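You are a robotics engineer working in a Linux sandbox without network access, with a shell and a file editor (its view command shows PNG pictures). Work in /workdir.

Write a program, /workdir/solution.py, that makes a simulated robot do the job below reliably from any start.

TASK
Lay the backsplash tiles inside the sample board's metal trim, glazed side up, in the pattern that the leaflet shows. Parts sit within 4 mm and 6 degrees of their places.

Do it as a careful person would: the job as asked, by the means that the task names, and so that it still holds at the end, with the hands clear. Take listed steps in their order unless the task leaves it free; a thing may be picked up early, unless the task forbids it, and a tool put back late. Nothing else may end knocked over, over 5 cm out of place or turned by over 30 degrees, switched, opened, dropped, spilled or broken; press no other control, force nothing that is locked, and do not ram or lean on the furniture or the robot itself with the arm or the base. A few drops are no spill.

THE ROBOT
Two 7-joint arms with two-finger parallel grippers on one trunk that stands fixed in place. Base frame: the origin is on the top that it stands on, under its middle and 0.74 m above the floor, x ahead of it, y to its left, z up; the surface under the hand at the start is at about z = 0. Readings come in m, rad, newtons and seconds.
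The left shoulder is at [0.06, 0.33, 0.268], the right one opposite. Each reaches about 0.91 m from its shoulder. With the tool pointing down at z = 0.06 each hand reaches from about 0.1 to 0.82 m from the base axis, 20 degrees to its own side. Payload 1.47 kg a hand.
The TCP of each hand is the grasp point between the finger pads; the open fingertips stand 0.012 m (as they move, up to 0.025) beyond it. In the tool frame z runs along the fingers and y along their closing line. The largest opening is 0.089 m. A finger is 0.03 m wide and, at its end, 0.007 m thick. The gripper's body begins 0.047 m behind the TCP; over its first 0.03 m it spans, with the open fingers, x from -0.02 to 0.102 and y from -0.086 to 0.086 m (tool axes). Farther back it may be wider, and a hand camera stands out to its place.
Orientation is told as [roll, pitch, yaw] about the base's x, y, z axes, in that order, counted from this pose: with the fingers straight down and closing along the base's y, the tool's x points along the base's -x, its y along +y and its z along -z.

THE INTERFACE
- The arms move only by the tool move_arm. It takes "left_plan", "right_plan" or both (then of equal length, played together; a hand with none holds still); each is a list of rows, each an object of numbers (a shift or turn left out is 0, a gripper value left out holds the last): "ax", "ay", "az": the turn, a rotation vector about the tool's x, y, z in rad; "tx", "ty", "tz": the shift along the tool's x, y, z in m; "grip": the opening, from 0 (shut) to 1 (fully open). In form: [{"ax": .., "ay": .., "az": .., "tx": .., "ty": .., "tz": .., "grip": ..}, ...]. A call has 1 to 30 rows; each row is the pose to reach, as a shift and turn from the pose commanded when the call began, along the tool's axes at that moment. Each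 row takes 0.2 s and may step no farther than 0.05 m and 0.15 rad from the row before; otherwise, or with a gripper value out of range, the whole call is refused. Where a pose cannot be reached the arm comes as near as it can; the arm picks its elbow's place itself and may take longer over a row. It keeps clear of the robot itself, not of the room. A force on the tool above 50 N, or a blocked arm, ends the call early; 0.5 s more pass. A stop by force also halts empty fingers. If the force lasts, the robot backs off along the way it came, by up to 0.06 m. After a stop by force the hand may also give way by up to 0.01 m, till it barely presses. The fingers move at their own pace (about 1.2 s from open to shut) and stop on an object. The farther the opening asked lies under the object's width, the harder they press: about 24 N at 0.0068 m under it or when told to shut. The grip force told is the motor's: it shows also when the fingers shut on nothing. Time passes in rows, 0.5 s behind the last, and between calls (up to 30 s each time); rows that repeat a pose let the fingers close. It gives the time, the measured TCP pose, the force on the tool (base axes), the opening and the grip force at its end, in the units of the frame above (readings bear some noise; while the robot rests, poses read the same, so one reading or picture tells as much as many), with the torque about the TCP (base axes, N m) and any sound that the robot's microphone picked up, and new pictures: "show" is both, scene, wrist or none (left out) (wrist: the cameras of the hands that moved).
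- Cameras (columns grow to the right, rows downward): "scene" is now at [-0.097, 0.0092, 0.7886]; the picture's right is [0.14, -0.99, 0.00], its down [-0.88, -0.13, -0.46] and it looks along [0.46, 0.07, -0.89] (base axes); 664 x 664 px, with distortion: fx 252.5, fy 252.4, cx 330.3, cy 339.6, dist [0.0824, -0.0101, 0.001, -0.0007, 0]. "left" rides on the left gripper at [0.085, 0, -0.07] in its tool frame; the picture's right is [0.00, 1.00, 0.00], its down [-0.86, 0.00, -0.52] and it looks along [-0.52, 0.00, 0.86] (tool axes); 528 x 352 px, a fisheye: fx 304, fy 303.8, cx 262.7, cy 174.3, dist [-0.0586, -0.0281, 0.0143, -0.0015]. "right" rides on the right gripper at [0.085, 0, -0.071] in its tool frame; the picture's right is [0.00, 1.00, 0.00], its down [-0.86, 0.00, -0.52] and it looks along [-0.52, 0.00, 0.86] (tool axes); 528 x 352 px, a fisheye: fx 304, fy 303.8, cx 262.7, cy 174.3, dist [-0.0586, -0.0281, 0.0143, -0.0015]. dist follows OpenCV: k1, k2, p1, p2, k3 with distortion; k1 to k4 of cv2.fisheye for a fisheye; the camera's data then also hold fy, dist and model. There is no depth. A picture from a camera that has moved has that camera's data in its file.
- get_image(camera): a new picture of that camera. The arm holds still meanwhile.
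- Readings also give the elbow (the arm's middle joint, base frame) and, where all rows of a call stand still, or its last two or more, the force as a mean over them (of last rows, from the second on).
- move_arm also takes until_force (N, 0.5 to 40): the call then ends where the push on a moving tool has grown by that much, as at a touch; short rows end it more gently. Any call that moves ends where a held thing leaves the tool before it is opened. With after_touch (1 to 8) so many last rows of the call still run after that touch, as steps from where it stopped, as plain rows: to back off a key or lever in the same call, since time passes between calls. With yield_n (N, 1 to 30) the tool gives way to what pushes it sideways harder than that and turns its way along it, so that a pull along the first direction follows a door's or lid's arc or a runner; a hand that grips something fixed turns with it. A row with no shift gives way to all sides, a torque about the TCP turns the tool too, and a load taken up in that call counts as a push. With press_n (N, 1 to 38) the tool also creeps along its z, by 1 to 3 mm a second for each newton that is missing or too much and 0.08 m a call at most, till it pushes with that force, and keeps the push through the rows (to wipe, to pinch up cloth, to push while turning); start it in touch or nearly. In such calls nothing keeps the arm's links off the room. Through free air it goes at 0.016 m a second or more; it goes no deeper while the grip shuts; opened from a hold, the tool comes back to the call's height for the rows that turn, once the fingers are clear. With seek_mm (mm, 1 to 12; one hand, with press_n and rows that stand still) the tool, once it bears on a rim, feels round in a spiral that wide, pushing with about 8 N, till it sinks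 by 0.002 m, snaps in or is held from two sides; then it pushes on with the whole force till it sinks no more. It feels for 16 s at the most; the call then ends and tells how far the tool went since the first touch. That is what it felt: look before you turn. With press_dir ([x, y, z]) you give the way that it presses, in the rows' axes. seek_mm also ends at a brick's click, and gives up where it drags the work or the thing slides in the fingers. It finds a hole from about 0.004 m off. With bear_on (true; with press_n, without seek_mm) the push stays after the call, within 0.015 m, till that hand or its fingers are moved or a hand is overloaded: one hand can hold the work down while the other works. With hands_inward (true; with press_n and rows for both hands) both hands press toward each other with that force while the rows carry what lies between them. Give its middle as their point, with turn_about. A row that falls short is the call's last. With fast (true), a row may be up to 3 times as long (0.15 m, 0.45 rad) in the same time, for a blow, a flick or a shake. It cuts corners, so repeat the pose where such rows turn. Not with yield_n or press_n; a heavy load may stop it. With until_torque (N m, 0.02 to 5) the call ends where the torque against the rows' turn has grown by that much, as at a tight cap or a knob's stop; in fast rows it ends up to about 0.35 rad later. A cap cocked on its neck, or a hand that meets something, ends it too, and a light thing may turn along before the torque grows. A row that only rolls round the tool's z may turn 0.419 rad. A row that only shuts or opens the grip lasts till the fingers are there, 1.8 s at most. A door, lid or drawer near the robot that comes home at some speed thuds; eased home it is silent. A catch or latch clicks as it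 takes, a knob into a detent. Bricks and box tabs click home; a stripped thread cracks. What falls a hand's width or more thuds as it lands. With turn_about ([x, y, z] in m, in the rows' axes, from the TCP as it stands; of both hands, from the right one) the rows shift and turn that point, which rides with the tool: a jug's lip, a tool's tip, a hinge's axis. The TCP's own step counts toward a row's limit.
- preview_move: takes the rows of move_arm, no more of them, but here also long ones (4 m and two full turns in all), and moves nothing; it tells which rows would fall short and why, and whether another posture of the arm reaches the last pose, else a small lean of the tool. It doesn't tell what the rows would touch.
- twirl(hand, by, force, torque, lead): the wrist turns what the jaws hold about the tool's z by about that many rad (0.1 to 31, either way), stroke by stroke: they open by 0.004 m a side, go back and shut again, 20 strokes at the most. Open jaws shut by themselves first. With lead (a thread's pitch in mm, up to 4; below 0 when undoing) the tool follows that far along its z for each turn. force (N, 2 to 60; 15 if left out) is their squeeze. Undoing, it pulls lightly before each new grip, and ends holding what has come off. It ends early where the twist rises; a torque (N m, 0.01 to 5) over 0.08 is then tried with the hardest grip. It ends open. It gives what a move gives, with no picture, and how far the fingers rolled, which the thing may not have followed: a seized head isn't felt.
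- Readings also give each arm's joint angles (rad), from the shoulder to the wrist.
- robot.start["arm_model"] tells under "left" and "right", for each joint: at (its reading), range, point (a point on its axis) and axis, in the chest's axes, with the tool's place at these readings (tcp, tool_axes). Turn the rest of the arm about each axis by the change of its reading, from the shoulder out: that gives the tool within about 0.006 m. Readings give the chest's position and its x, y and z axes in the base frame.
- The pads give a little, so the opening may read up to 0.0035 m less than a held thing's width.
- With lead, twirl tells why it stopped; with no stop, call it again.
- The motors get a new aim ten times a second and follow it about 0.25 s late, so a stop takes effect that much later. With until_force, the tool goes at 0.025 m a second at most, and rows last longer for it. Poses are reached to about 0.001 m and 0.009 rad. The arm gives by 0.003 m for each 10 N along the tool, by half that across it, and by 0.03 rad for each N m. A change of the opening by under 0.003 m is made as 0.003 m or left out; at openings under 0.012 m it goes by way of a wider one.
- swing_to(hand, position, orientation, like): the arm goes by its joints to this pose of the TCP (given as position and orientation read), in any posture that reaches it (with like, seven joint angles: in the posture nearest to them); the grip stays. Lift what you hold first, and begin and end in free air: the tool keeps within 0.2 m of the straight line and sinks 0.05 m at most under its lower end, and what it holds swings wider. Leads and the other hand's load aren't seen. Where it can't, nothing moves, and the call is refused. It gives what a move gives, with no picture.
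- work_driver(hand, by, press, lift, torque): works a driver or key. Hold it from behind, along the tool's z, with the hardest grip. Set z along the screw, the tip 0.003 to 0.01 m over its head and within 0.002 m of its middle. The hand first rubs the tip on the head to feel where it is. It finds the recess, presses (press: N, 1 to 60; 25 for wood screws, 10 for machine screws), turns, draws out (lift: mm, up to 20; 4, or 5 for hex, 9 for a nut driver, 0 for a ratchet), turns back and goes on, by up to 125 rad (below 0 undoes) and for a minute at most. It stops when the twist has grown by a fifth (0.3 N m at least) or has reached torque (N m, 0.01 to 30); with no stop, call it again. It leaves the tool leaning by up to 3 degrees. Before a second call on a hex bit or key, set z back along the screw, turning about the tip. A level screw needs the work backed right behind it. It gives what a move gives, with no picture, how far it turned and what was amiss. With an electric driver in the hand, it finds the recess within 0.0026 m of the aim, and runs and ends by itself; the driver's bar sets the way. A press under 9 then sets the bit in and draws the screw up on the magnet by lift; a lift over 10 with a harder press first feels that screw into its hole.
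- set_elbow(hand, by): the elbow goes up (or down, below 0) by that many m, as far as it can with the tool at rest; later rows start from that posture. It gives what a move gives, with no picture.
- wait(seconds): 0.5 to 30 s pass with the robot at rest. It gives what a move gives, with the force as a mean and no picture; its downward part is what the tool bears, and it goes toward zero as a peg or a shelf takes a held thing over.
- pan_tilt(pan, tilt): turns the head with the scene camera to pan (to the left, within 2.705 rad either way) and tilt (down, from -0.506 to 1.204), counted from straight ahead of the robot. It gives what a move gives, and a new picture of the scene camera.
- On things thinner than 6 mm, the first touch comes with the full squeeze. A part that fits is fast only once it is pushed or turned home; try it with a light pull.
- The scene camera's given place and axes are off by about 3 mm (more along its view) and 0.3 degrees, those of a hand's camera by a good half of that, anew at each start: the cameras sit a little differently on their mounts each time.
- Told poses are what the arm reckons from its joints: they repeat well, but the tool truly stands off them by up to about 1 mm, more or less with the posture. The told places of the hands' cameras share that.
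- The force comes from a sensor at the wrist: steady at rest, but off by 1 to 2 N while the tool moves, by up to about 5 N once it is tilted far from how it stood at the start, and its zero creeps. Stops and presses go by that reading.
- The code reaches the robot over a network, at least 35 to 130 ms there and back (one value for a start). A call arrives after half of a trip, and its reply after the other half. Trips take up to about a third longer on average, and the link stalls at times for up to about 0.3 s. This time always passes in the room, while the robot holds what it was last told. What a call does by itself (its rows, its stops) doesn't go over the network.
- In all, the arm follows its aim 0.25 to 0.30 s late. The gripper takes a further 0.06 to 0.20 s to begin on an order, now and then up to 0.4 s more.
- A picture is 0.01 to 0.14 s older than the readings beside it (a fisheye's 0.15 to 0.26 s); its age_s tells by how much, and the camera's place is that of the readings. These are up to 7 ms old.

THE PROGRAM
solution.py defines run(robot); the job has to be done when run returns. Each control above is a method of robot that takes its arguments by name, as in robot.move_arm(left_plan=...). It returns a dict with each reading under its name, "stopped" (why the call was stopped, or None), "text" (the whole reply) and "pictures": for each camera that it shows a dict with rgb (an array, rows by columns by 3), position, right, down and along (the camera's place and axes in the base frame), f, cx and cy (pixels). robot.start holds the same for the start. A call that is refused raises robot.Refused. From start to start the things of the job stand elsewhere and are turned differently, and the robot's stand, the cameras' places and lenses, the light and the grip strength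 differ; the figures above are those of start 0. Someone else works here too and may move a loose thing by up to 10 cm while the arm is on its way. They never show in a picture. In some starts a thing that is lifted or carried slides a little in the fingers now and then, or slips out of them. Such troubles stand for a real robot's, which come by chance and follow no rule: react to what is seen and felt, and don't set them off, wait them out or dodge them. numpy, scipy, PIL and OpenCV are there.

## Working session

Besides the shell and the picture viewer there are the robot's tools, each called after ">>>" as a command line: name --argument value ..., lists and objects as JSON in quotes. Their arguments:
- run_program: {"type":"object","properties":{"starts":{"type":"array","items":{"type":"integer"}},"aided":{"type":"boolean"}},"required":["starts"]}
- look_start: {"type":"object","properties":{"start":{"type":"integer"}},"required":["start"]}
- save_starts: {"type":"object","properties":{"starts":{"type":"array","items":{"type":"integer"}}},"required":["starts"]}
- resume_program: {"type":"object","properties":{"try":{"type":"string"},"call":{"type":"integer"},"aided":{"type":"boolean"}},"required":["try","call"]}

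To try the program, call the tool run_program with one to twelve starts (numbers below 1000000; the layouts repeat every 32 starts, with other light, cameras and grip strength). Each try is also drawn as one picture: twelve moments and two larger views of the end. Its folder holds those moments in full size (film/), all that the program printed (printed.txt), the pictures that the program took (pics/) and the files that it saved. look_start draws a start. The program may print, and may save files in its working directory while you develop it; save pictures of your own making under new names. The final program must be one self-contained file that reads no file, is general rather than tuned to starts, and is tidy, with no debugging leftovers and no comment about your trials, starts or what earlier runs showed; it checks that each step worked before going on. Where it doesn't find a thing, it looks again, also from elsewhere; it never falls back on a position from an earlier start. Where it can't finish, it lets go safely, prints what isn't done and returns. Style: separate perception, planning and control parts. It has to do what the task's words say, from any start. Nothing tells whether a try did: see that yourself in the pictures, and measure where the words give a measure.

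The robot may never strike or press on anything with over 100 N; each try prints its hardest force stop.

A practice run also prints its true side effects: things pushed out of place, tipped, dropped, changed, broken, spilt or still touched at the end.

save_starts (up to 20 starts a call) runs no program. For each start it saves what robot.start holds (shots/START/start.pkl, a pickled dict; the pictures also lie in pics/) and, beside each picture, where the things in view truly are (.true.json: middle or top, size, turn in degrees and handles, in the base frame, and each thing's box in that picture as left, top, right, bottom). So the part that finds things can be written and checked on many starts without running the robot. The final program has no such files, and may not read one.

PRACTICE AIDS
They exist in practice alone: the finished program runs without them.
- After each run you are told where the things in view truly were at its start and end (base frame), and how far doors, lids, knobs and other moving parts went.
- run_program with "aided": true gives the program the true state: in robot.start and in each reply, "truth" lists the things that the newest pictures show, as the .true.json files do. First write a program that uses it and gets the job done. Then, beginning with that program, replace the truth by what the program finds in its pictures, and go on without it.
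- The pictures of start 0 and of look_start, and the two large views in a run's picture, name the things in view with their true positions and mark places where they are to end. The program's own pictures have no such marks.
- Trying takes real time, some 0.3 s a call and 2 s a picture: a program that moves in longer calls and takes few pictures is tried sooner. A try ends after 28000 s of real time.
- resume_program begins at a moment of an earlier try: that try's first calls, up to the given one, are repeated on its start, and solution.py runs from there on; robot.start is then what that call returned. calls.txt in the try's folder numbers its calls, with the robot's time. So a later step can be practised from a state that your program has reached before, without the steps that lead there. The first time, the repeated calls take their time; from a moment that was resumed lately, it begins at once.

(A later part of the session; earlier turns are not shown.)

```bash
cd /workdir; ls; ls dev; wc -l dev/p*.py; cat dev/build.sh
```

```text
dev
keep
pics
runs
shots
solution.py
start0
base.py
build.sh
cam.py
chk.py
col.py
e1.py
e2.py
e3.py
e4.py
e5.py
ed.py
gd.py
j.py
kin.py
kp.sh
looks.py
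mp.py
p1_model.py
p2a_core.py
p2b_find.py
p2c_close.py
p3a_paths.py
p3b_steps.py
p4a_arm.py
p4b_job.py
rp.py
sc.py
sh4.py
sheet.py
sol.py
sw.py
t1.py
t10.py
t11.py
t12.py
t13.py
t14.py
t15.py
t16.py
t17.py
t18.py
t2.py
t20.py
t21.py
t22.py
t23.py
t24.py
t25.py
t26.py
t27.py
t28.py
t29.py
t3.py
t30.py
t31.py
t32.py
t33.py
t34.py
t35.py
t36.py
t37.py
t38.py
t39.py
t4.py
t40.py
t41.py
t42.py
t43.py
t5.py
t6.py
t7.py
t8.py
t9.py
tl.py
tr.py
truth.py
tv.sh
x_drop.py
x_flip.py
x_gather.py
x_log.py
x_near.py
x_prev.py
x_touch.py
   323 dev/p1_model.py
   309 dev/p2a_core.py
   284 dev/p2b_find.py
    83 dev/p2c_close.py
   221 dev/p3a_paths.py
   371 dev/p3b_steps.py
   162 dev/p4a_arm.py
   579 dev/p4b_job.py
  2332 total
#!/bin/bash
# build.sh: sol.py only; build.sh dev: solution.py with the dev log; build.sh go: final solution.py
cd /workdir/dev; cat p[0-9]*.py > sol.py
[ "$1" = "go" ] && cp sol.py ../solution.py
[ "$1" = "dev" ] && cat sol.py x_log.py $2 > ../solution.py
python3 -m pyflakes sol.py 2>/dev/null; python3 -c "import sol"
```

```bash
cd /workdir; cat dev/p4b_job.py
```

```text
# ----------------------------------------------------------------------------
# Control: the job
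# ----------------------------------------------------------------------------


class CannotFinish(Exception):
    pass


class Job:
    STEPS_PER_SLOT = 20

    def __init__(self, robot):
        self.link = Link(robot)
        self.arms = {side: Arm(self.link, side) for side in ("left", "right")}
        self.chains = {side: arm.chain for side, arm in self.arms.items()}
        self.head_mount = np.eye(4)
        self.woods = {}
        self.boards = {}
        self.scene = None
        self.at_work = None
        self.steps_taken = [0] * len(PATTERN)

    # Moving about

    def travel(self, arm, goal, height=TRAVEL_HEIGHT, body=HAND, **options):
        """Takes a hand to a pose on a free path, and tells whether it got there."""
        legs = route(arm.chain, self.scene, arm.pose, goal, height, body)
        arm.raise_elbow()
        arrived = legs is not None and not arm.follow(legs, wall=self.scene.wall, **options)
        arm.raise_elbow()
        return arrived

    def park(self, arm):
        rest = rest_pose(arm.chain, self.scene)
        there = np.linalg.norm((arm.pose - rest)[:3, 3]) < 0.02
        if not there and (self.scene is None or not self.travel(arm, rest, opening=FULL_OPENING)):
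            arm.go(raised(arm.pose, 0.3), opening=FULL_OPENING)
            arm.swing(rest)
        elif arm.is_twisted:
            arm.swing(rest)

    def use(self, side):
        """The arm of this side with its elbow up, and with the other one out of its way."""
        for arm in self.arms.values():
            if arm.name != side or arm.is_twisted:
                self.park(arm)
        self.at_work = side
        self.arms[side].raise_elbow()
        return self.arms[side]

    # Looking

    def look(self, arm=None, masked=False):
        """A new view from a hand's camera, or from the head's."""
        camera = arm.name if arm else "scene"
        view = View(arm.picture(), arm.mount) if arm else View(self.link.picture(camera), self.head_mount)
        if arm:
            view.hide_fingers(arm.pose, arm.opening)
        if masked:
            self.mask(view)
        if camera not in self.woods:
            self.woods[camera] = wood_colour(view)
        view.wood = self.woods[camera]
        return view

    def mask(self, view):
        for arm in self.arms.values():
            view.hide_arm(arm.bones)
        if self.scene:
            view.hide_leaflet(self.scene.leaflet)

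    def peek(self, point, z=0.16, side=None):
        """A view of a point of the table from a hand's camera, or None if no hand gets there."""
        def nearness(name):
            return self.chains[name].polar(point)[0] - 0.2 * (name == self.at_work)

        for name in [side] if side else sorted(self.arms, key=nearness):
            arm = self.use(name)
            for pose in lookouts(arm.chain, self.scene, point, z):
                legs = route(arm.chain, self.scene, arm.pose, pose)
                if legs and arm.can_follow(legs, FULL_OPENING) and self.travel(arm, pose, opening=FULL_OPENING):
                    return self.look(arm, masked=True)
        return None

    def overview(self):
        """Views of the whole table, with both arms out of the way."""
        for arm in self.arms.values():
            self.park(arm)
        return [self.look(arm, masked=True) for arm in (None, *self.arms.values())]

    def find_fixtures(self, views):
        """Finds the board and the leaflet, if need be with the head turned another way."""
        board, leaflet = find_board(views[:1]), find_leaflet(views[0])
        for pan, tilt in ((0.0, 1.0), (0.3, 1.15), (-0.3, 1.15)):
            if board is None or leaflet is None:
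                self.link.call("pan_tilt", pan=pan, tilt=tilt)
                views[0] = self.look(masked=True)
                board = find_board(views) if board is None else board
                leaflet = find_leaflet(views[0]) if leaflet is None else leaflet
        if board is None or leaflet is None:
            raise CannotFinish("the board wasn't found" if board is None else "no leaflet with this plan was found")
        return board, leaflet

    def gauge_height(self, arm, opening=0.049):
        """Touches the empty board twice with parted fingers, which tells by how much the arm misreads its height."""
        poses = [arm.chain.pose_over(self.scene.board[:3, 3], PLATE_TOP + tip_reach(opening), spin)
                   for spin in (1.6, 0.0, -1.6)]
        usable = [touch for touch in poses if strain(arm.chain, self.scene, touch, 0.005) is not None]
        if usable and self.travel(arm, shifted(usable[0], (0, 0, 0.02)), opening=opening):
            errors = []
            for _ in range(2):
                if self.feel(arm, usable[0]):
                    errors.append(lowest_fingertip(arm.pose, opening) - PLATE_TOP)
                arm.go(shifted(arm.pose, (0, 0, 0.008)))
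            arm.height_error[2] += min((error for error in errors if abs(error) < 0.005), default=0.0)

    def calibrate(self, arm):
        """Looks at the empty board from three sides, which tells where the hand's camera really sits."""
        self.gauge_height(arm)
        arm.mount = np.eye(4)
        views = []
        for z, spin in ((0.2, 1.6), (0.11, 0.0), (0.2, -1.6)):
            poses = [arm.chain.pose_over(self.scene.board[:3, 3], z + up, spin) for up in (0.0, 0.04, 0.08)]
            pose = next((pose for pose in poses if hand_room(self.scene, pose) > 0.025), None)
            if pose is not None and self.travel(arm, pose, opening=FULL_OPENING):
                views.append(self.look(arm))
        fit = calibrate_hand(views, self.scene.board) if len(views) > 1 else None
        if fit is None or fit.quality < 0.6:
            return False
        arm.mount = fit.mount
        self.scene.board = self.boards[arm.name] = levelled(fit.pose, 0.0)
        return True

    def survey(self):
        for _ in range(3):
            views = self.overview()
            board, leaflet = self.find_fixtures(views)
            self.scene = Scene(board, leaflet, find_table(views[0]), [chain.base for chain in self.chains.values()])
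            if all(self.calibrate(self.use(side)) for side in self.arms):
                break
        else:
            raise CannotFinish("the board couldn't be measured")
        self.park(self.arms[self.at_work])
        self.head_mount = self.head_mount @ calibrate_head(self.look(masked=True), self.scene.board)
        leaflet = find_leaflet(self.look())
        self.scene.leaflet = self.scene.leaflet if leaflet is None else leaflet
        self.note_tiles(self.overview(), dropped=False)

    def update_board(self, view, about, others=(), landmarks=False):
        """Measures the board, starting from where the working arm's readings had it. Tells whether it is there."""
        known = self.boards[self.at_work]
        board = refit_board(view, replace(self.scene, board=known), about, others, landmarks)
        if board is None:
            return False
        if np.abs(footprint(board, TRIM_INSIDE) - footprint(known, TRIM_INSIDE)).max() > 0.003:
            self.move_board(board)
        self.scene.board = board
        return True

    def move_board(self, board):
        motion = board @ inverse(self.boards[self.at_work])
        self.boards = {side: motion @ pose for side, pose in self.boards.items()}
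        self.scene.board = board

    def view_of_board(self, about, z=0.17):
        """A view of a point of the board from above. The board is looked for anew if it isn't there."""
        for _ in range(3):
            view = self.peek(apply(self.scene.board, (*about, 0)), z)
            if view and self.update_board(view, about):
                return view
            board = find_board(self.overview())
            if board is not None:
                self.move_board(max(board_yaws(board), key=lambda pose: pose[:2, 0] @ self.scene.board[:2, 0]))
        raise CannotFinish("the board isn't where it was, and wasn't found again")

    def missing(self):
        """How many tiles of each glaze are neither laid nor known to lie about."""
        counts = dict.fromkeys(GLAZES, 0)
        for index, slot in enumerate(PATTERN):
            counts[slot.kind] += index not in self.scene.laid
        for tile in self.scene.loose:
            counts[tile.glaze] -= 1
        return counts

    def note_tiles(self, views, dropped=True):
        """Adds the missing tiles that these views show to the loose ones. Dropped ones may lie in any way."""
        wanted = self.missing()
        kinds = [name for name, kind in (KINDS if dropped else GLAZES).items() if wanted[kind.glaze] > 0]
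        candidates = []
        for view in views:
            reach = 0.1 + view.origin[2] * (0.85 if view.fisheye else 2.0)
            middle = (view.origin + view.pose[:3, 2] * view.origin[2] * 0.7)[:2]
            low, high = np.maximum(middle - reach, self.scene.table[0]), np.minimum(middle + reach, self.scene.table[2])
            candidates += spot_tiles(view, kinds, box(*low, *high), self.scene, dropped)
        chosen = choose_tiles(candidates, wanted, self.scene.loose + self.scene.laid_tiles())
        self.scene.loose += chosen
        for tile in chosen:
            if dropped and tile.quality < SURE_QUALITY:
                self.verify(tile)

    def verify(self, tile):
        """Takes a closer look at a doubtful find, and forgets it unless it is there."""
        view = self.peek(tile.pose[:3, 3], 0.14)
        if view and not self.update(view, tile):
            self.scene.loose.remove(tile)
            self.scene.refuted.append(tile)

    def search(self, glaze, near=None):
        """Looks for a missing tile: near where it was, then over the whole table, then from more places."""
        count = self.missing()[glaze]
        places = [(0.3, 0.0), (0.2, 0.2), (0.2, -0.2), (0.45, 0.35), (0.45, -0.35), (0.15, 0.5), (0.15, -0.5),
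                  (0.5, 0.0), (0.6, 0.5), (0.6, -0.5), (0.05, 0.15), (0.05, -0.15)]
        looks = [lambda: [self.peek(near, 0.2)]] * (near is not None) + [self.overview]
        for look in looks + [lambda place=place: [self.peek(np.array(place), 0.22)] for place in places]:
            self.note_tiles([view for view in look() if view])
            if self.missing()[glaze] < count:
                return True
        self.scene.refuted.clear()
        return False

    def lose(self, tile, near):
        self.scene.loose.remove(tile)
        known = len(self.scene.loose)
        self.search(tile.glaze, near)
        for found in self.scene.loose[known:]:
            if found.kind == tile.kind:
                found.holds, found.drags = list(tile.holds), tile.drags

    def refute(self, tile):
        self.scene.refuted.append(tile)
        self.lose(tile, tile.pose[:3, 3])

    def review(self, point):
        """Looks whether the tiles around a point are still there, and whether missing ones have come."""
        view = self.peek(point, 0.2)
        if view:
            self.scene.loose = [tile for tile in self.scene.loose
                                if np.linalg.norm(tile.pose[:3, 3] - point) > 0.18 or self.update(view, tile)]
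            self.note_tiles([view])

    def update(self, view, tile, shift=0.009, turn=0.12):
        """Measures a loose tile anew near where it is thought to be, and tells whether it is there."""
        found = locate_tile(view, tile.kind, tile.pose, self.scene.supports(tile), shift, turn)
        if not confirms(found, tile):
            return False
        tile.pose = found.pose
        return True

    def update_or_search(self, view, tile, **reach):
        if view is None or not self.update(view, tile, **reach):
            self.refute(tile)
            return False
        return True

    # Handling a tile

    def is_holding(self, arm, tile):
        return abs(arm.opening - KINDS[tile.kind].width) < 0.004 and arm.reading("grasp_force") > 5

    def pick(self, arm, tile, grasp):
        """Grips a tile where it lies. Returns its pose in the tool's frame, or None."""
        planned, width = tile.pose, KINDS[tile.kind].width
        tile.holds.append(grasp.hold)
        if not self.travel(arm, look_pose(planned @ grasp.hold), opening=grasp.opening):
            return None
        view = self.look(arm)
        if not self.update_or_search(view, tile):
            return None
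        for other in self.scene.loose:
            if other is not tile and gap_between(other.outline, tile.outline) < 0.04:
                self.update(view, other)
        grip = nearest_alike(tile.kind, tile.pose, planned) @ grasp.hold
        room = finger_room(grip, grasp.opening, width, self.scene.solids(tile))
        if room < 0.001 or hand_room(self.scene, grip) < 0.002:
            return None
        if arm.follow([[shifted(grip, (0, 0, 0.012))], [grip]], step=0.005, until_force=4):
            tile.blocks += 1
            arm.go(look_pose(grip))
            self.review(tile.pose[:3, 3])
            return None
        arm.settle(grip, 0.0007, 2)
        arm.grip(0.0)
        if self.is_holding(arm, tile):
            error = apply(inverse(grip), arm.pose[:3, 3]) * (1, 0, 1)
            return inverse(grasp.hold @ frame(error))
        arm.grip(grasp.opening)
        arm.go(look_pose(grip))
        self.refute(tile)
        return None

    def bring(self, arm, tile, held, tool):
        """Lifts the gripped tile and takes the hand to a pose, or over it. Tells whether it came along."""
        height = carry_height(self.scene, tile, inverse(held))
        arm.go(raised(arm.pose, min(height, arm.pose[2, 3] + 0.014)), step=0.007)
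        return self.is_holding(arm, tile) and self.travel(arm, raised(tool, height), height,
                                                          loaded_hand(tile.kind, held), step=0.03)

    def set_down(self, arm, tile, held, place):
        """Lowers the held tile onto the table, or onto whatever it meets first, and lets go."""
        arm.go(place @ inverse(held), step=0.005, until_force=3)
        tile.pose = arm.pose @ held
        arm.grip(KINDS[tile.kind].width + 0.01)
        arm.go(raised(arm.pose, 0.13))
        tile.pose = resting_pose(tile.kind, tile.pose, self.scene.supports(tile))
        self.update_or_search(self.look(arm), tile)

    def measure_hold(self, arm, tile, held, slot):
        """Measures the held tile and the board in one picture. Returns the tile's pose in the tool's frame."""
        view = self.look(arm)
        pose = refit_held(view, tile.kind, arm.pose @ held)
        if pose is None or not self.update_board(view, PATTERN[slot][1:3], [Tile(tile.kind, pose)], landmarks=True):
            return None
        return inverse(arm.pose) @ pose

    def insert(self, arm, tile, held, slot):
        """Lowers the held tile into its slot. Returns its pose in the tool's frame, and whether it is in."""
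        width = KINDS[tile.kind].width
        blocked = []
        for _ in range(6):
            measured = self.measure_hold(arm, tile, held, slot) if self.is_holding(arm, tile) else None
            if measured is None:
                break
            held = steadied(tile.kind, held, measured) if blocked else measured
            entry = self.scene.board @ entry_pose(self.scene, slot, blocked)
            tool = release_pose(nearest_alike(tile.kind, entry, arm.pose @ held), held, width)
            lift = (tool @ held)[2, 3] - LAID_TOP
            if tilt_of(tool) > 0.15 or lift > TRIM_TOP - PLATE_TOP - 0.001:
                break
            over = shifted(tool, (0, 0, THICKNESS - lift + 0.003))
            if not arm.go(over, step=0.005, until_force=3):
                arm.settle(over)
                arm.go(tool, step=0.002, until_force=2.5)
                if arm.pose[2, 3] < tool[2, 3] + 0.0016:
                    return held, True
                blocked.append(inverse(self.scene.board) @ arm.pose @ held)
            arm.go(shifted(arm.pose, (0, 0, 0.012)), step=0.006)
        return held, False

    def seat(self, arm, tile, held, slot):
        """Slides the held tile to its place within the slot, lets go, and feels and looks how it lies."""
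        width = KINDS[tile.kind].width
        measured = self.measure_hold(arm, tile, held, slot) if self.is_holding(arm, tile) else None
        held = held if measured is None else measured
        place = nearest_alike(tile.kind, self.scene.board @ seat_pose(slot), arm.pose @ held)
        arm.settle(release_pose(place, held, width))
        tile.pose = levelled(arm.pose @ held, LAID_TOP)
        arm.grip(width + 0.008)
        touch = hand_pose((*arm.pose[:2, 3], LAID_TOP + tip_reach(0.0)), heading_and_lean(arm.pose)[0])
        arm.go(shifted(touch, (0, 0, 0.013)))
        arm.grip(0.0)
        lies_flat = self.feel(arm, touch) and arm.touches_laid_face
        arm.follow([[raised(touch, 0.125)]], step=0.025, opening=FULL_OPENING)
        self.take_stock(self.look(arm), tile, slot if lies_flat else None)

    def feel(self, arm, touch):
        """Lowers the fingertips, and tells whether they met something."""
        return bool(arm.go(shifted(touch, (0, 0, -0.007)), step=0.003, until_force=2.5))

    def carry(self, arm, step):
        tile = step.tile
        held = self.pick(arm, tile, step.grasp)
        if held is None:
            return
        if step.slot is None:
            self.put_away(arm, tile, held, [step.target])
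            return
        source, inserted = tile.pose, False
        if self.bring(arm, tile, held, step.target @ inverse(held)):
            held, inserted = self.insert(arm, tile, held, step.slot)
        if inserted:
            self.seat(arm, tile, held, step.slot)
            return
        still_held = self.is_holding(arm, tile)
        self.put_away(arm, tile, held, [source] if abs(source[2, 3] - THICKNESS) < 0.002 else [])
        if still_held:
            self.check_board()
            self.review(step.target[:3, 3])

    def put_away(self, arm, tile, held, places=()):
        """Sets the held tile on one of these places, or on any free one. If it has slipped out, it is looked for."""
        if self.is_holding(arm, tile):
            place = next((place for place in [*places, *free_places(self.scene, tile, arm.pose)]
                          if strain(arm.chain, self.scene, place @ inverse(held)) is not None),
                         levelled(arm.pose @ held, KINDS[tile.kind].height))
            self.bring(arm, tile, held, place @ inverse(held))
            if self.is_holding(arm, tile):
                self.set_down(arm, tile, held, place)
                return
        near = (arm.pose @ held)[:3, 3]
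        arm.go(raised(arm.pose, TRAVEL_HEIGHT))
        self.lose(tile, near)

    def turn_over(self, arm, step):
        """Passes a tile that lies face down to the other hand, which sets it down glazed side up."""
        tile = step.tile
        held = self.pick(arm, tile, step.grasp)
        if held is None:
            return
        offer = offer_pose(self.scene, arm.chain, held)
        if self.bring(arm, tile, held, upright(offer)):
            other = next(other for other in self.arms.values() if other is not arm)
            if not arm.go(offer) and self.take_over(other, arm, tile, held):
                held = inverse(other.pose) @ arm.pose @ held @ TO_OTHER_FACE
                tile.kind, tile.holds = tile.glaze, []
                self.back_out(arm)
                arm, self.at_work = other, other.name
            arm.go(upright(arm.pose))
        self.put_away(arm, tile, held)

    def take_over(self, taker, giver, tile, held):
        """Grips the tile that the other hand holds out, and tells whether that worked."""
        grip = giver.pose @ counter_grip(tile.kind, held)
        ready = grip @ flat(0, 0, -MEETING_DISTANCE)
        if self.travel(taker, upright(ready), opening=KINDS[tile.kind].width + 0.02):
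            if not (taker.follow([[ready], [grip @ flat(0, 0, -0.025)]]) or taker.go(grip, step=0.005, until_force=5)):
                taker.settle(grip, 0.0007, 2)
                taker.grip(0.0)
                if self.is_holding(taker, tile):
                    return True
            self.back_out(taker)
        return False

    def back_out(self, arm):
        """Opens a level hand, draws it away from the other one and parks it."""
        arm.grip(min(FULL_OPENING, arm.opening + 0.02))
        away = arm.pose @ flat(0, 0, -MEETING_DISTANCE)
        arm.follow([[away], [upright(away)]], step=0.02)
        self.park(arm)

    def topple(self, arm, step):
        """Tips a tile that stands on its edge over with the shut fingertips, and looks how it lies then."""
        tile, planned = step.tile, step.tile.outline
        there = self.update_or_search(self.peek(tile.pose[:3, 3], 0.14, arm.name), tile)
        if not there or np.abs(tile.outline - planned).max() > 0.005:
            return
        if self.travel(arm, shifted(step.touch, (0, 0, 0.02)), opening=0.0):
            if not arm.go(step.touch, step=0.005, until_force=4):
                arm.go(step.end, step=0.005, until_force=10)
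            arm.go(shifted(arm.pose, (0, 0, 0.035)), step=0.015)
        self.refute(tile)

    def drag(self, arm, step):
        """Slides a tile with the shut fingertips pressed on its face."""
        tile, planned = step.tile, step.tile.pose
        tile.drags += 1
        view = self.peek(planned[:3, 3], 0.14, arm.name) if step.slot is None else None
        if view and not self.update_or_search(view, tile):
            return
        touch = shifted(step.touch, (tile.pose - planned)[:3, 3])
        if not self.travel(arm, raised(touch, touch[2, 3] + 0.025), opening=0.0):
            return
        if not self.feel(arm, touch):
            arm.go(shifted(arm.pose, (0, 0, 0.035)), step=0.015)
            self.refute(tile)
            return
        goal = shifted(step.end, (touch - step.touch)[:3, 3])
        arm.rub(goal)
        if step.slot is not None and not arm.touches_laid_face:
            arm.feel_round()
        tile.pose = shifted(tile.pose, (*(step.shift + (arm.pose - goal)[:2, 3]), 0))
        lies_flat = arm.touches_laid_face
        arm.go(shifted(arm.pose, (0, 0, 0.035)), step=0.015)
        self.take_stock(self.peek(tile.pose[:3, 3], 0.14, arm.name), tile, step.slot if lies_flat else None)

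    # Checking laid tiles

    def take_stock(self, view, tile, slot):
        """Looks at a tile that was let go. With a slot, it was felt to lie flat there and counts as laid."""
        if slot is None or view is None:
            self.update_or_search(view, tile, shift=0.012, turn=0.3)
            return
        self.scene.loose.remove(tile)
        self.scene.laid[slot] = levelled(inverse(self.scene.board) @ tile.pose, LAID_TOP)
        self.update_board(view, PATTERN[slot][1:3])
        for other, pose in self.scene.laid.items():
            if other != slot and distance(pose, self.scene.laid[slot]) < 0.1:
                self.confirm(view, other, 0.0015)
        self.check_tile(view, slot)

    def confirm(self, view, slot, shift):
        """Measures a laid tile anew. Tells whether it is in its place, or None if it isn't seen."""
        pose = refit_laid(view, self.scene, slot, shift)
        if pose is not None and is_in_place(slot, pose):
            self.scene.laid[slot] = blend(self.scene.laid[slot], pose, 0.7)
        return None if pose is None else is_in_place(slot, pose)

    def feels_laid(self, tile):
        step = self.first_feasible(cheapest(touches(self.scene, self.chains, tile, np.zeros(2)), 9))
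        if step is None:
            return False
        arm = self.arms[step.side]
        over = raised(step.touch, step.touch[2, 3] + 0.025)
        lies_flat = self.travel(arm, over, opening=0.0) and self.feel(arm, step.touch) and arm.touches_laid_face
        arm.go(raised(arm.pose, over[2, 3]))
        return lies_flat

    def check_tile(self, view, slot):
        """A laid tile counts as loose again if it is seen out of its place, or is neither seen nor felt there."""
        if self.confirm(view, slot, 0.003):
            return
        view = self.view_of_board(PATTERN[slot][1:3], 0.14)
        verdict = self.confirm(view, slot, 0.006)
        if verdict:
            return
        believed = self.scene.laid.pop(slot)
        tile = Tile(PATTERN[slot].kind, self.scene.board @ believed)
        found = locate_tile(view, tile.kind, tile.pose, self.scene.supports(), 0.016, 0.25)
        if found.quality > SURE_QUALITY and not is_in_place(slot, inverse(self.scene.board) @ found.pose):
            self.scene.loose.append(found)
        elif verdict is None and self.feels_laid(tile):
            self.scene.laid[slot] = believed
        else:
            self.scene.loose.append(tile)
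            self.update_or_search(self.peek(tile.pose[:3, 3], 0.14), tile)

    def check_board(self):
        for x, slots in ((-0.07, range(6)), (0.07, range(6, len(PATTERN)))):
            if x < 0 or any(slot in self.scene.laid for slot in slots):
                view = self.view_of_board((x, 0.0))
                for slot in self.scene.laid.keys() & slots:
                    self.check_tile(view, slot)

    # The job as a whole

    def first_feasible(self, steps):
        """The first of these steps that its arm can go through, with that arm made ready."""
        for step in steps:
            arm = self.use(step.side)
            legs = whole_path(arm.chain, self.scene, arm.pose, step)
            if legs and arm.can_follow(legs, 0.0 if isinstance(step, (Drag, Toppling)) else step.grasp.opening):
                return step
        return None

    def advance(self, slot):
        """Takes one step toward filling a slot."""
        glaze = PATTERN[slot].kind
        self.steps_taken[slot] += 1
        if self.steps_taken[slot] > self.STEPS_PER_SLOT:
            raise CannotFinish(f"the {glaze} tile of step {slot + 1} couldn't be laid")
        if not any(tile.glaze == glaze for tile in self.scene.loose) and not self.search(glaze):
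            raise CannotFinish(f"no {glaze} tile was found")
        step = self.first_feasible(next_steps(self.scene, self.chains, slot, self.at_work))
        if step is None:
            self.scene.loose = []
            self.note_tiles(self.overview())
        else:
            actions = {Carry: self.carry, Drag: self.drag, Toppling: self.topple, Turnover: self.turn_over}
            actions[type(step)](self.arms[step.side], step)

    def do(self):
        self.survey()
        while self.scene.open_slots:
            self.advance(self.scene.open_slots[0])
            if not self.scene.open_slots:
                self.check_board()

    def withdraw(self):
        """Sets down whatever a hand still holds, and parks both arms."""
        for arm in self.arms.values():
            if arm.opening > 0.01 and arm.reading("grasp_force") > 5:
                arm.go(shifted(arm.pose, (0, 0, 0.03 - arm.pose[2, 3])), step=0.005, until_force=3)
                arm.grip(arm.opening + 0.01)
            self.park(arm)


def run(robot):
    job = Job(robot)
    try:
        job.do()
        print("All tiles are laid.")
    except Exception as trouble:
        laid = job.scene.laid if job.scene else {}
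        left = ", ".join(f"{index + 1} ({slot.kind})" for index, slot in enumerate(PATTERN) if index not in laid)
        print(f"Not done: {trouble}. Tiles not laid: {left or 'none'}.")
    try:
        job.withdraw()
    except robot.Refused as trouble:
        print(f"Not done: the arms couldn't be parked: {trouble}")
```

```bash
cd /workdir; cat dev/x_drop.py dev/x_log.py dev/kp.sh dev/tv.sh
```

```text
# ---- development only: drops tiles on purpose, to exercise the recovery
_bring=Job.bring
_D={'rng':None,'done':set(),'n':0}
def _bring2(self,arm,tile,held,tool):
    if _D['rng'] is None:
        _D['rng']=np.random.default_rng(int(abs(self.scene.board[0,3])*1e7)+7)
        _D['when']=set(_D['rng'].choice(11,5,replace=False).tolist())
    rng=_D['rng'];k=len(self.scene.laid)
    over_board=outside_by(footprint(self.scene.board,TRIM_INSIDE),(tool@held)[:2,3])<0
    if k not in _D['when'] or k in _D['done'] or not over_board: return _bring(self,arm,tile,held,tool)
    _D['done'].add(k)
    height=carry_height(self.scene,tile,inverse(held));body=loaded_hand(tile.kind,held)
    for _ in range(200):
        u=rng.random()
        if u<0.45: p=apply(self.scene.board,(*rng.uniform((-0.2,-0.13),(0.2,0.12)),0))
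        elif u<0.6 and len(self.scene.loose)>1: p=rng.choice([t for t in self.scene.loose if t is not tile]).pose[:3,3]+rng.normal(0,0.025,3)
        else:
            s=rng.uniform(0.5,1.0);p=arm.pose[:3,3]*(1-s)+tool[:3,3]*s
        way=tool[:2,3]-arm.pose[:2,3];way=np.append(way/np.linalg.norm(way),0)
        end=hand_pose((*p[:2],height),heading_and_lean(tool)[0]+rng.normal(0,0.6));a,b=shifted(end,-0.03*way),shifted(end,0.03*way)
        if all(strain(arm.chain,self.scene,x,0.01) is not None and hand_room(self.scene,x,body)>0.02 for x in(a,b)): break
    else: return _bring(self,arm,tile,held,tool)
    if not _bring(self,arm,tile,held,a): return False
    _say(' '*_depth[0]+'DROP',tile.kind,_d(end@held));_D['n']+=1
    arm.follow([[b]],step=0.03,opening=KINDS[tile.kind].width+0.008)
    arm.grip(0.0)
    return False
Job.bring=_bring2


# ---- development log (not part of the final program)
import json as _json, time as _time, traceback as _tb
_LOG, _TXT = [], []
def _d(p): return 'None' if p is None else '(%.1f %.1f %.1f | %.2f t%.1f)'%(*(p[:3,3]*1000),np.degrees(yaw_of(p)),np.degrees(tilt_of(p)))
def _f(p): return 'None' if p is None else str((p[:3,3]*1000).round(1))+str(np.degrees(Rotation.from_matrix(p[:3,:3]).as_rotvec()).round(1))
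def _say(*a): _TXT.append(' '.join(map(str,a)))
def _fmt(x):
    if isinstance(x,Tile): return f'{x.kind}{_d(x.pose)}q{x.quality:.2f}'
    if isinstance(x,np.ndarray): return _d(x) if x.shape==(4,4) else str(x.round(4))
    if isinstance(x,Arm): return x.name
    if isinstance(x,Carry): return f'Carry {x.side} {_fmt(x.tile)} hold{_d(x.grasp.hold)} o{x.grasp.opening:.3f} c{x.grasp.cost:.2f} to{_d(x.target)} slot {x.slot}'
    if isinstance(x,Toppling): return f'Toppling {x.side} {_fmt(x.tile)} from{_d(x.touch)} to{_d(x.end)}'
    if isinstance(x,Turnover): return f'Turnover {x.side} {_fmt(x.tile)} hold{_d(x.grasp.hold)}'
    if isinstance(x,Drag): return f'Drag {x.side} {_fmt(x.tile)} touch{_d(x.touch)} by {x.shift.round(4)}'
    if isinstance(x,Fit): return f'Fit{_d(x.pose)} mount {_f(x.mount)} q{x.quality:.2f}'
    if isinstance(x,(View,Scene)): return '.'
    if isinstance(x,(list,tuple)): return '['+', '.join(map(_fmt,x))+']' if not (x and isinstance(x[0],Solid)) else '.'
    return str(x)
_depth=[0]
def _trace(owner,name,args=True):
    f=owner[name] if isinstance(owner,dict) else getattr(owner,name)
    def g(*a,**k):
        shown=' '.join(_fmt(x) for x in a if not isinstance(x,Job)) if args else ''
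        if not isinstance(owner,dict): _say(' '*_depth[0]+name,shown)
        _depth[0]+=1
        try: r=f(*a,**k)
        finally: _depth[0]-=1
        if isinstance(owner,dict): _say(' '*_depth[0]+name,shown,'->',_fmt(r))
        elif r is not None: _say(' '*_depth[0]+'->',_fmt(r))
        return r
    if isinstance(owner,dict): owner[name]=g
    else: setattr(owner,name,g)
for _n in 'advance verify carry drag pick insert seat set_down put_away turn_over topple take_over review refute lose search peek check_board move_board calibrate gauge_height feels_laid'.split(): _trace(Job,_n)
for _n in 'calibrate_hand find_board find_leaflet find_table choose_tiles refit_board'.split(): _trace(globals(),_n,False)
for _n in ('refit_held',): _trace(globals(),_n)
_ep=entry_pose
def entry_pose(sc,slot,bl):
    r=_ep(sc,slot,bl);_say(' '*_depth[0]+'entry',((r-slot_pose(PATTERN[slot]))[:2,3]*1000).round(1),'after',[((b-slot_pose(PATTERN[slot]))[:3,3]*1000).round(1) for b in bl[-1:]]);return r
_rl=refit_laid
def _o(slot,p): return 'None' if p is None else '%.1f,%.1f,%.1f'%(*((p-slot_pose(PATTERN[slot]))[:2,3]*1000),np.degrees(wrap(yaw_of(p)-PATTERN[slot].yaw,np.pi/2)))
def refit_laid(v,sc,slot,sh):
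    r=_rl(v,sc,slot,sh);_say(' '*_depth[0]+('laid' if sh>0.002 else 'neighbour'),slot,_o(slot,sc.laid[slot]),'->',_o(slot,r));return r
_update=Job.update
def _upd(self,view,tile,*a,**k):
    b=tile.pose; f=locate_tile(view,tile.kind,tile.pose,self.scene.supports(tile),*(a or (k.get('shift',0.009),k.get('turn',0.12))))
    ok=confirms(f,tile)
    if ok: tile.pose=f.pose
    _say(' '*_depth[0]+'update',tile.kind,_d(b),'->',_fmt(f),'on board',_d(inverse(self.scene.board)@f.pose) if outside_by(footprint(self.scene.board,TRIM_INSIDE),f.pose[:2,3])<0 else '');return ok
Job.update=_upd
_settle=Arm.settle
def _st(self,pose,*a,**k):
    n=len(_LOG);e=inverse(pose)@self.pose;_settle(self,pose,*a,**k);_say(' '*_depth[0]+'settle',len(_LOG)-n,_f(e),'->',_f(inverse(pose)@self.pose))
Arm.settle=_st
_call=Link.call
def _lcall(self,name,**k):
    _q=self.readings.get(k.get('hand','')+'_joint angles');_t=self.readings['time_s']
    try: r=_call(self,name,**k)
    except self.robot.Refused as e:
        _LOG.append({'name':name,'refused':str(e)});_say(' '*_depth[0]+f'#{len(_LOG)} REFUSED',name,e);raise
    _LOG.append({'name':name,'args':k,'reply':{a:b for a,b in r.items() if a not in('pictures',)}})
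    if name=='preview_move' and 'every row is in reach' not in r['text']: _say(' '*_depth[0]+f'#{len(_LOG)} preview:',r['text'][:300])
    if name in('set_elbow','swing_to'): _say(' '*_depth[0]+f'#{len(_LOG)}',name,k['hand'],_q,'->',r[k['hand']+'_joint angles'],'%.1fs'%(r['time_s']-_t),r['text'][:60].replace('\n',' '))
    if name=='get_image': _say(' '*_depth[0]+f'#{len(_LOG)} picture',k['camera'],'t',self.readings['time_s'])
    if r.get('stopped') or 'press_n' in k or 'sound' in str(r.keys()):
        h='left' if 'left_plan' in k else 'right'
        _say(' '*_depth[0]+f'#{len(_LOG)} stop:',r.get('stopped'),r.get(h+'_position'),'F',r.get(h+'_wrist_force'),'T',r.get(h+'_wrist_torque'),'w',r.get(h+'_grip_width'),[ (a,b) for a,b in r.items() if 'sound' in a])
    return r
Link.call=_lcall
_do0=Job.do
def _do1(self):
    try: _do0(self)
    except CannotFinish: raise
    except Exception: print(_tb.format_exc()[-900:]);raise
Job.do=_do1
_run=run
def run(robot):
    np.set_printoptions(suppress=True,linewidth=200)
    try: _run(robot)
    except Exception: print(_tb.format_exc()[-900:])
    finally:
        open('trace.txt','w').write('\n'.join(_TXT)+'\n');_json.dump(_LOG,open('log.json','w'),default=lambda o:np.asarray(o).tolist())
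        import pickle as _p; _p.dump(robot.start,open('start.pkl','wb'))
    c=lambda w:sum(l.strip().startswith(w) for l in _TXT)
    print({w:c(w) for w in('carry','drag','turn_over','topple','set_down','lose','review','check_board','feels_laid')},'blocked',sum('after [a' in l for l in _TXT),'stops',sum('stop:' in l for l in _TXT))
#!/bin/bash
# kp.sh NN: keep the runs of try NN and the sources
cd /workdir; mkdir -p keep/r$1 keep/dev_r$1; cp dev/p[0-9]*.py keep/dev_r$1/; for d in runs/0$1_start*; do cp -r $d keep/r$1/${d##*start}; done; date
#!/bin/bash
# tv.sh rNN/start : compact trace
grep -v -E 'set_elbow|swing_to|-> \.$|settle|refit_board|  peek|  search|  lose|neighbour|-> True|-> False' /workdir/keep/$1/trace.txt | sed -E 's/stopped in row [0-9]+ \((left|right) hand\): the force on the tool changed.*got/touch/; s/; the commanded pose is now the measured one//; s/ T \[[^]]*\]//' | cut -c1-${2:-180}
```

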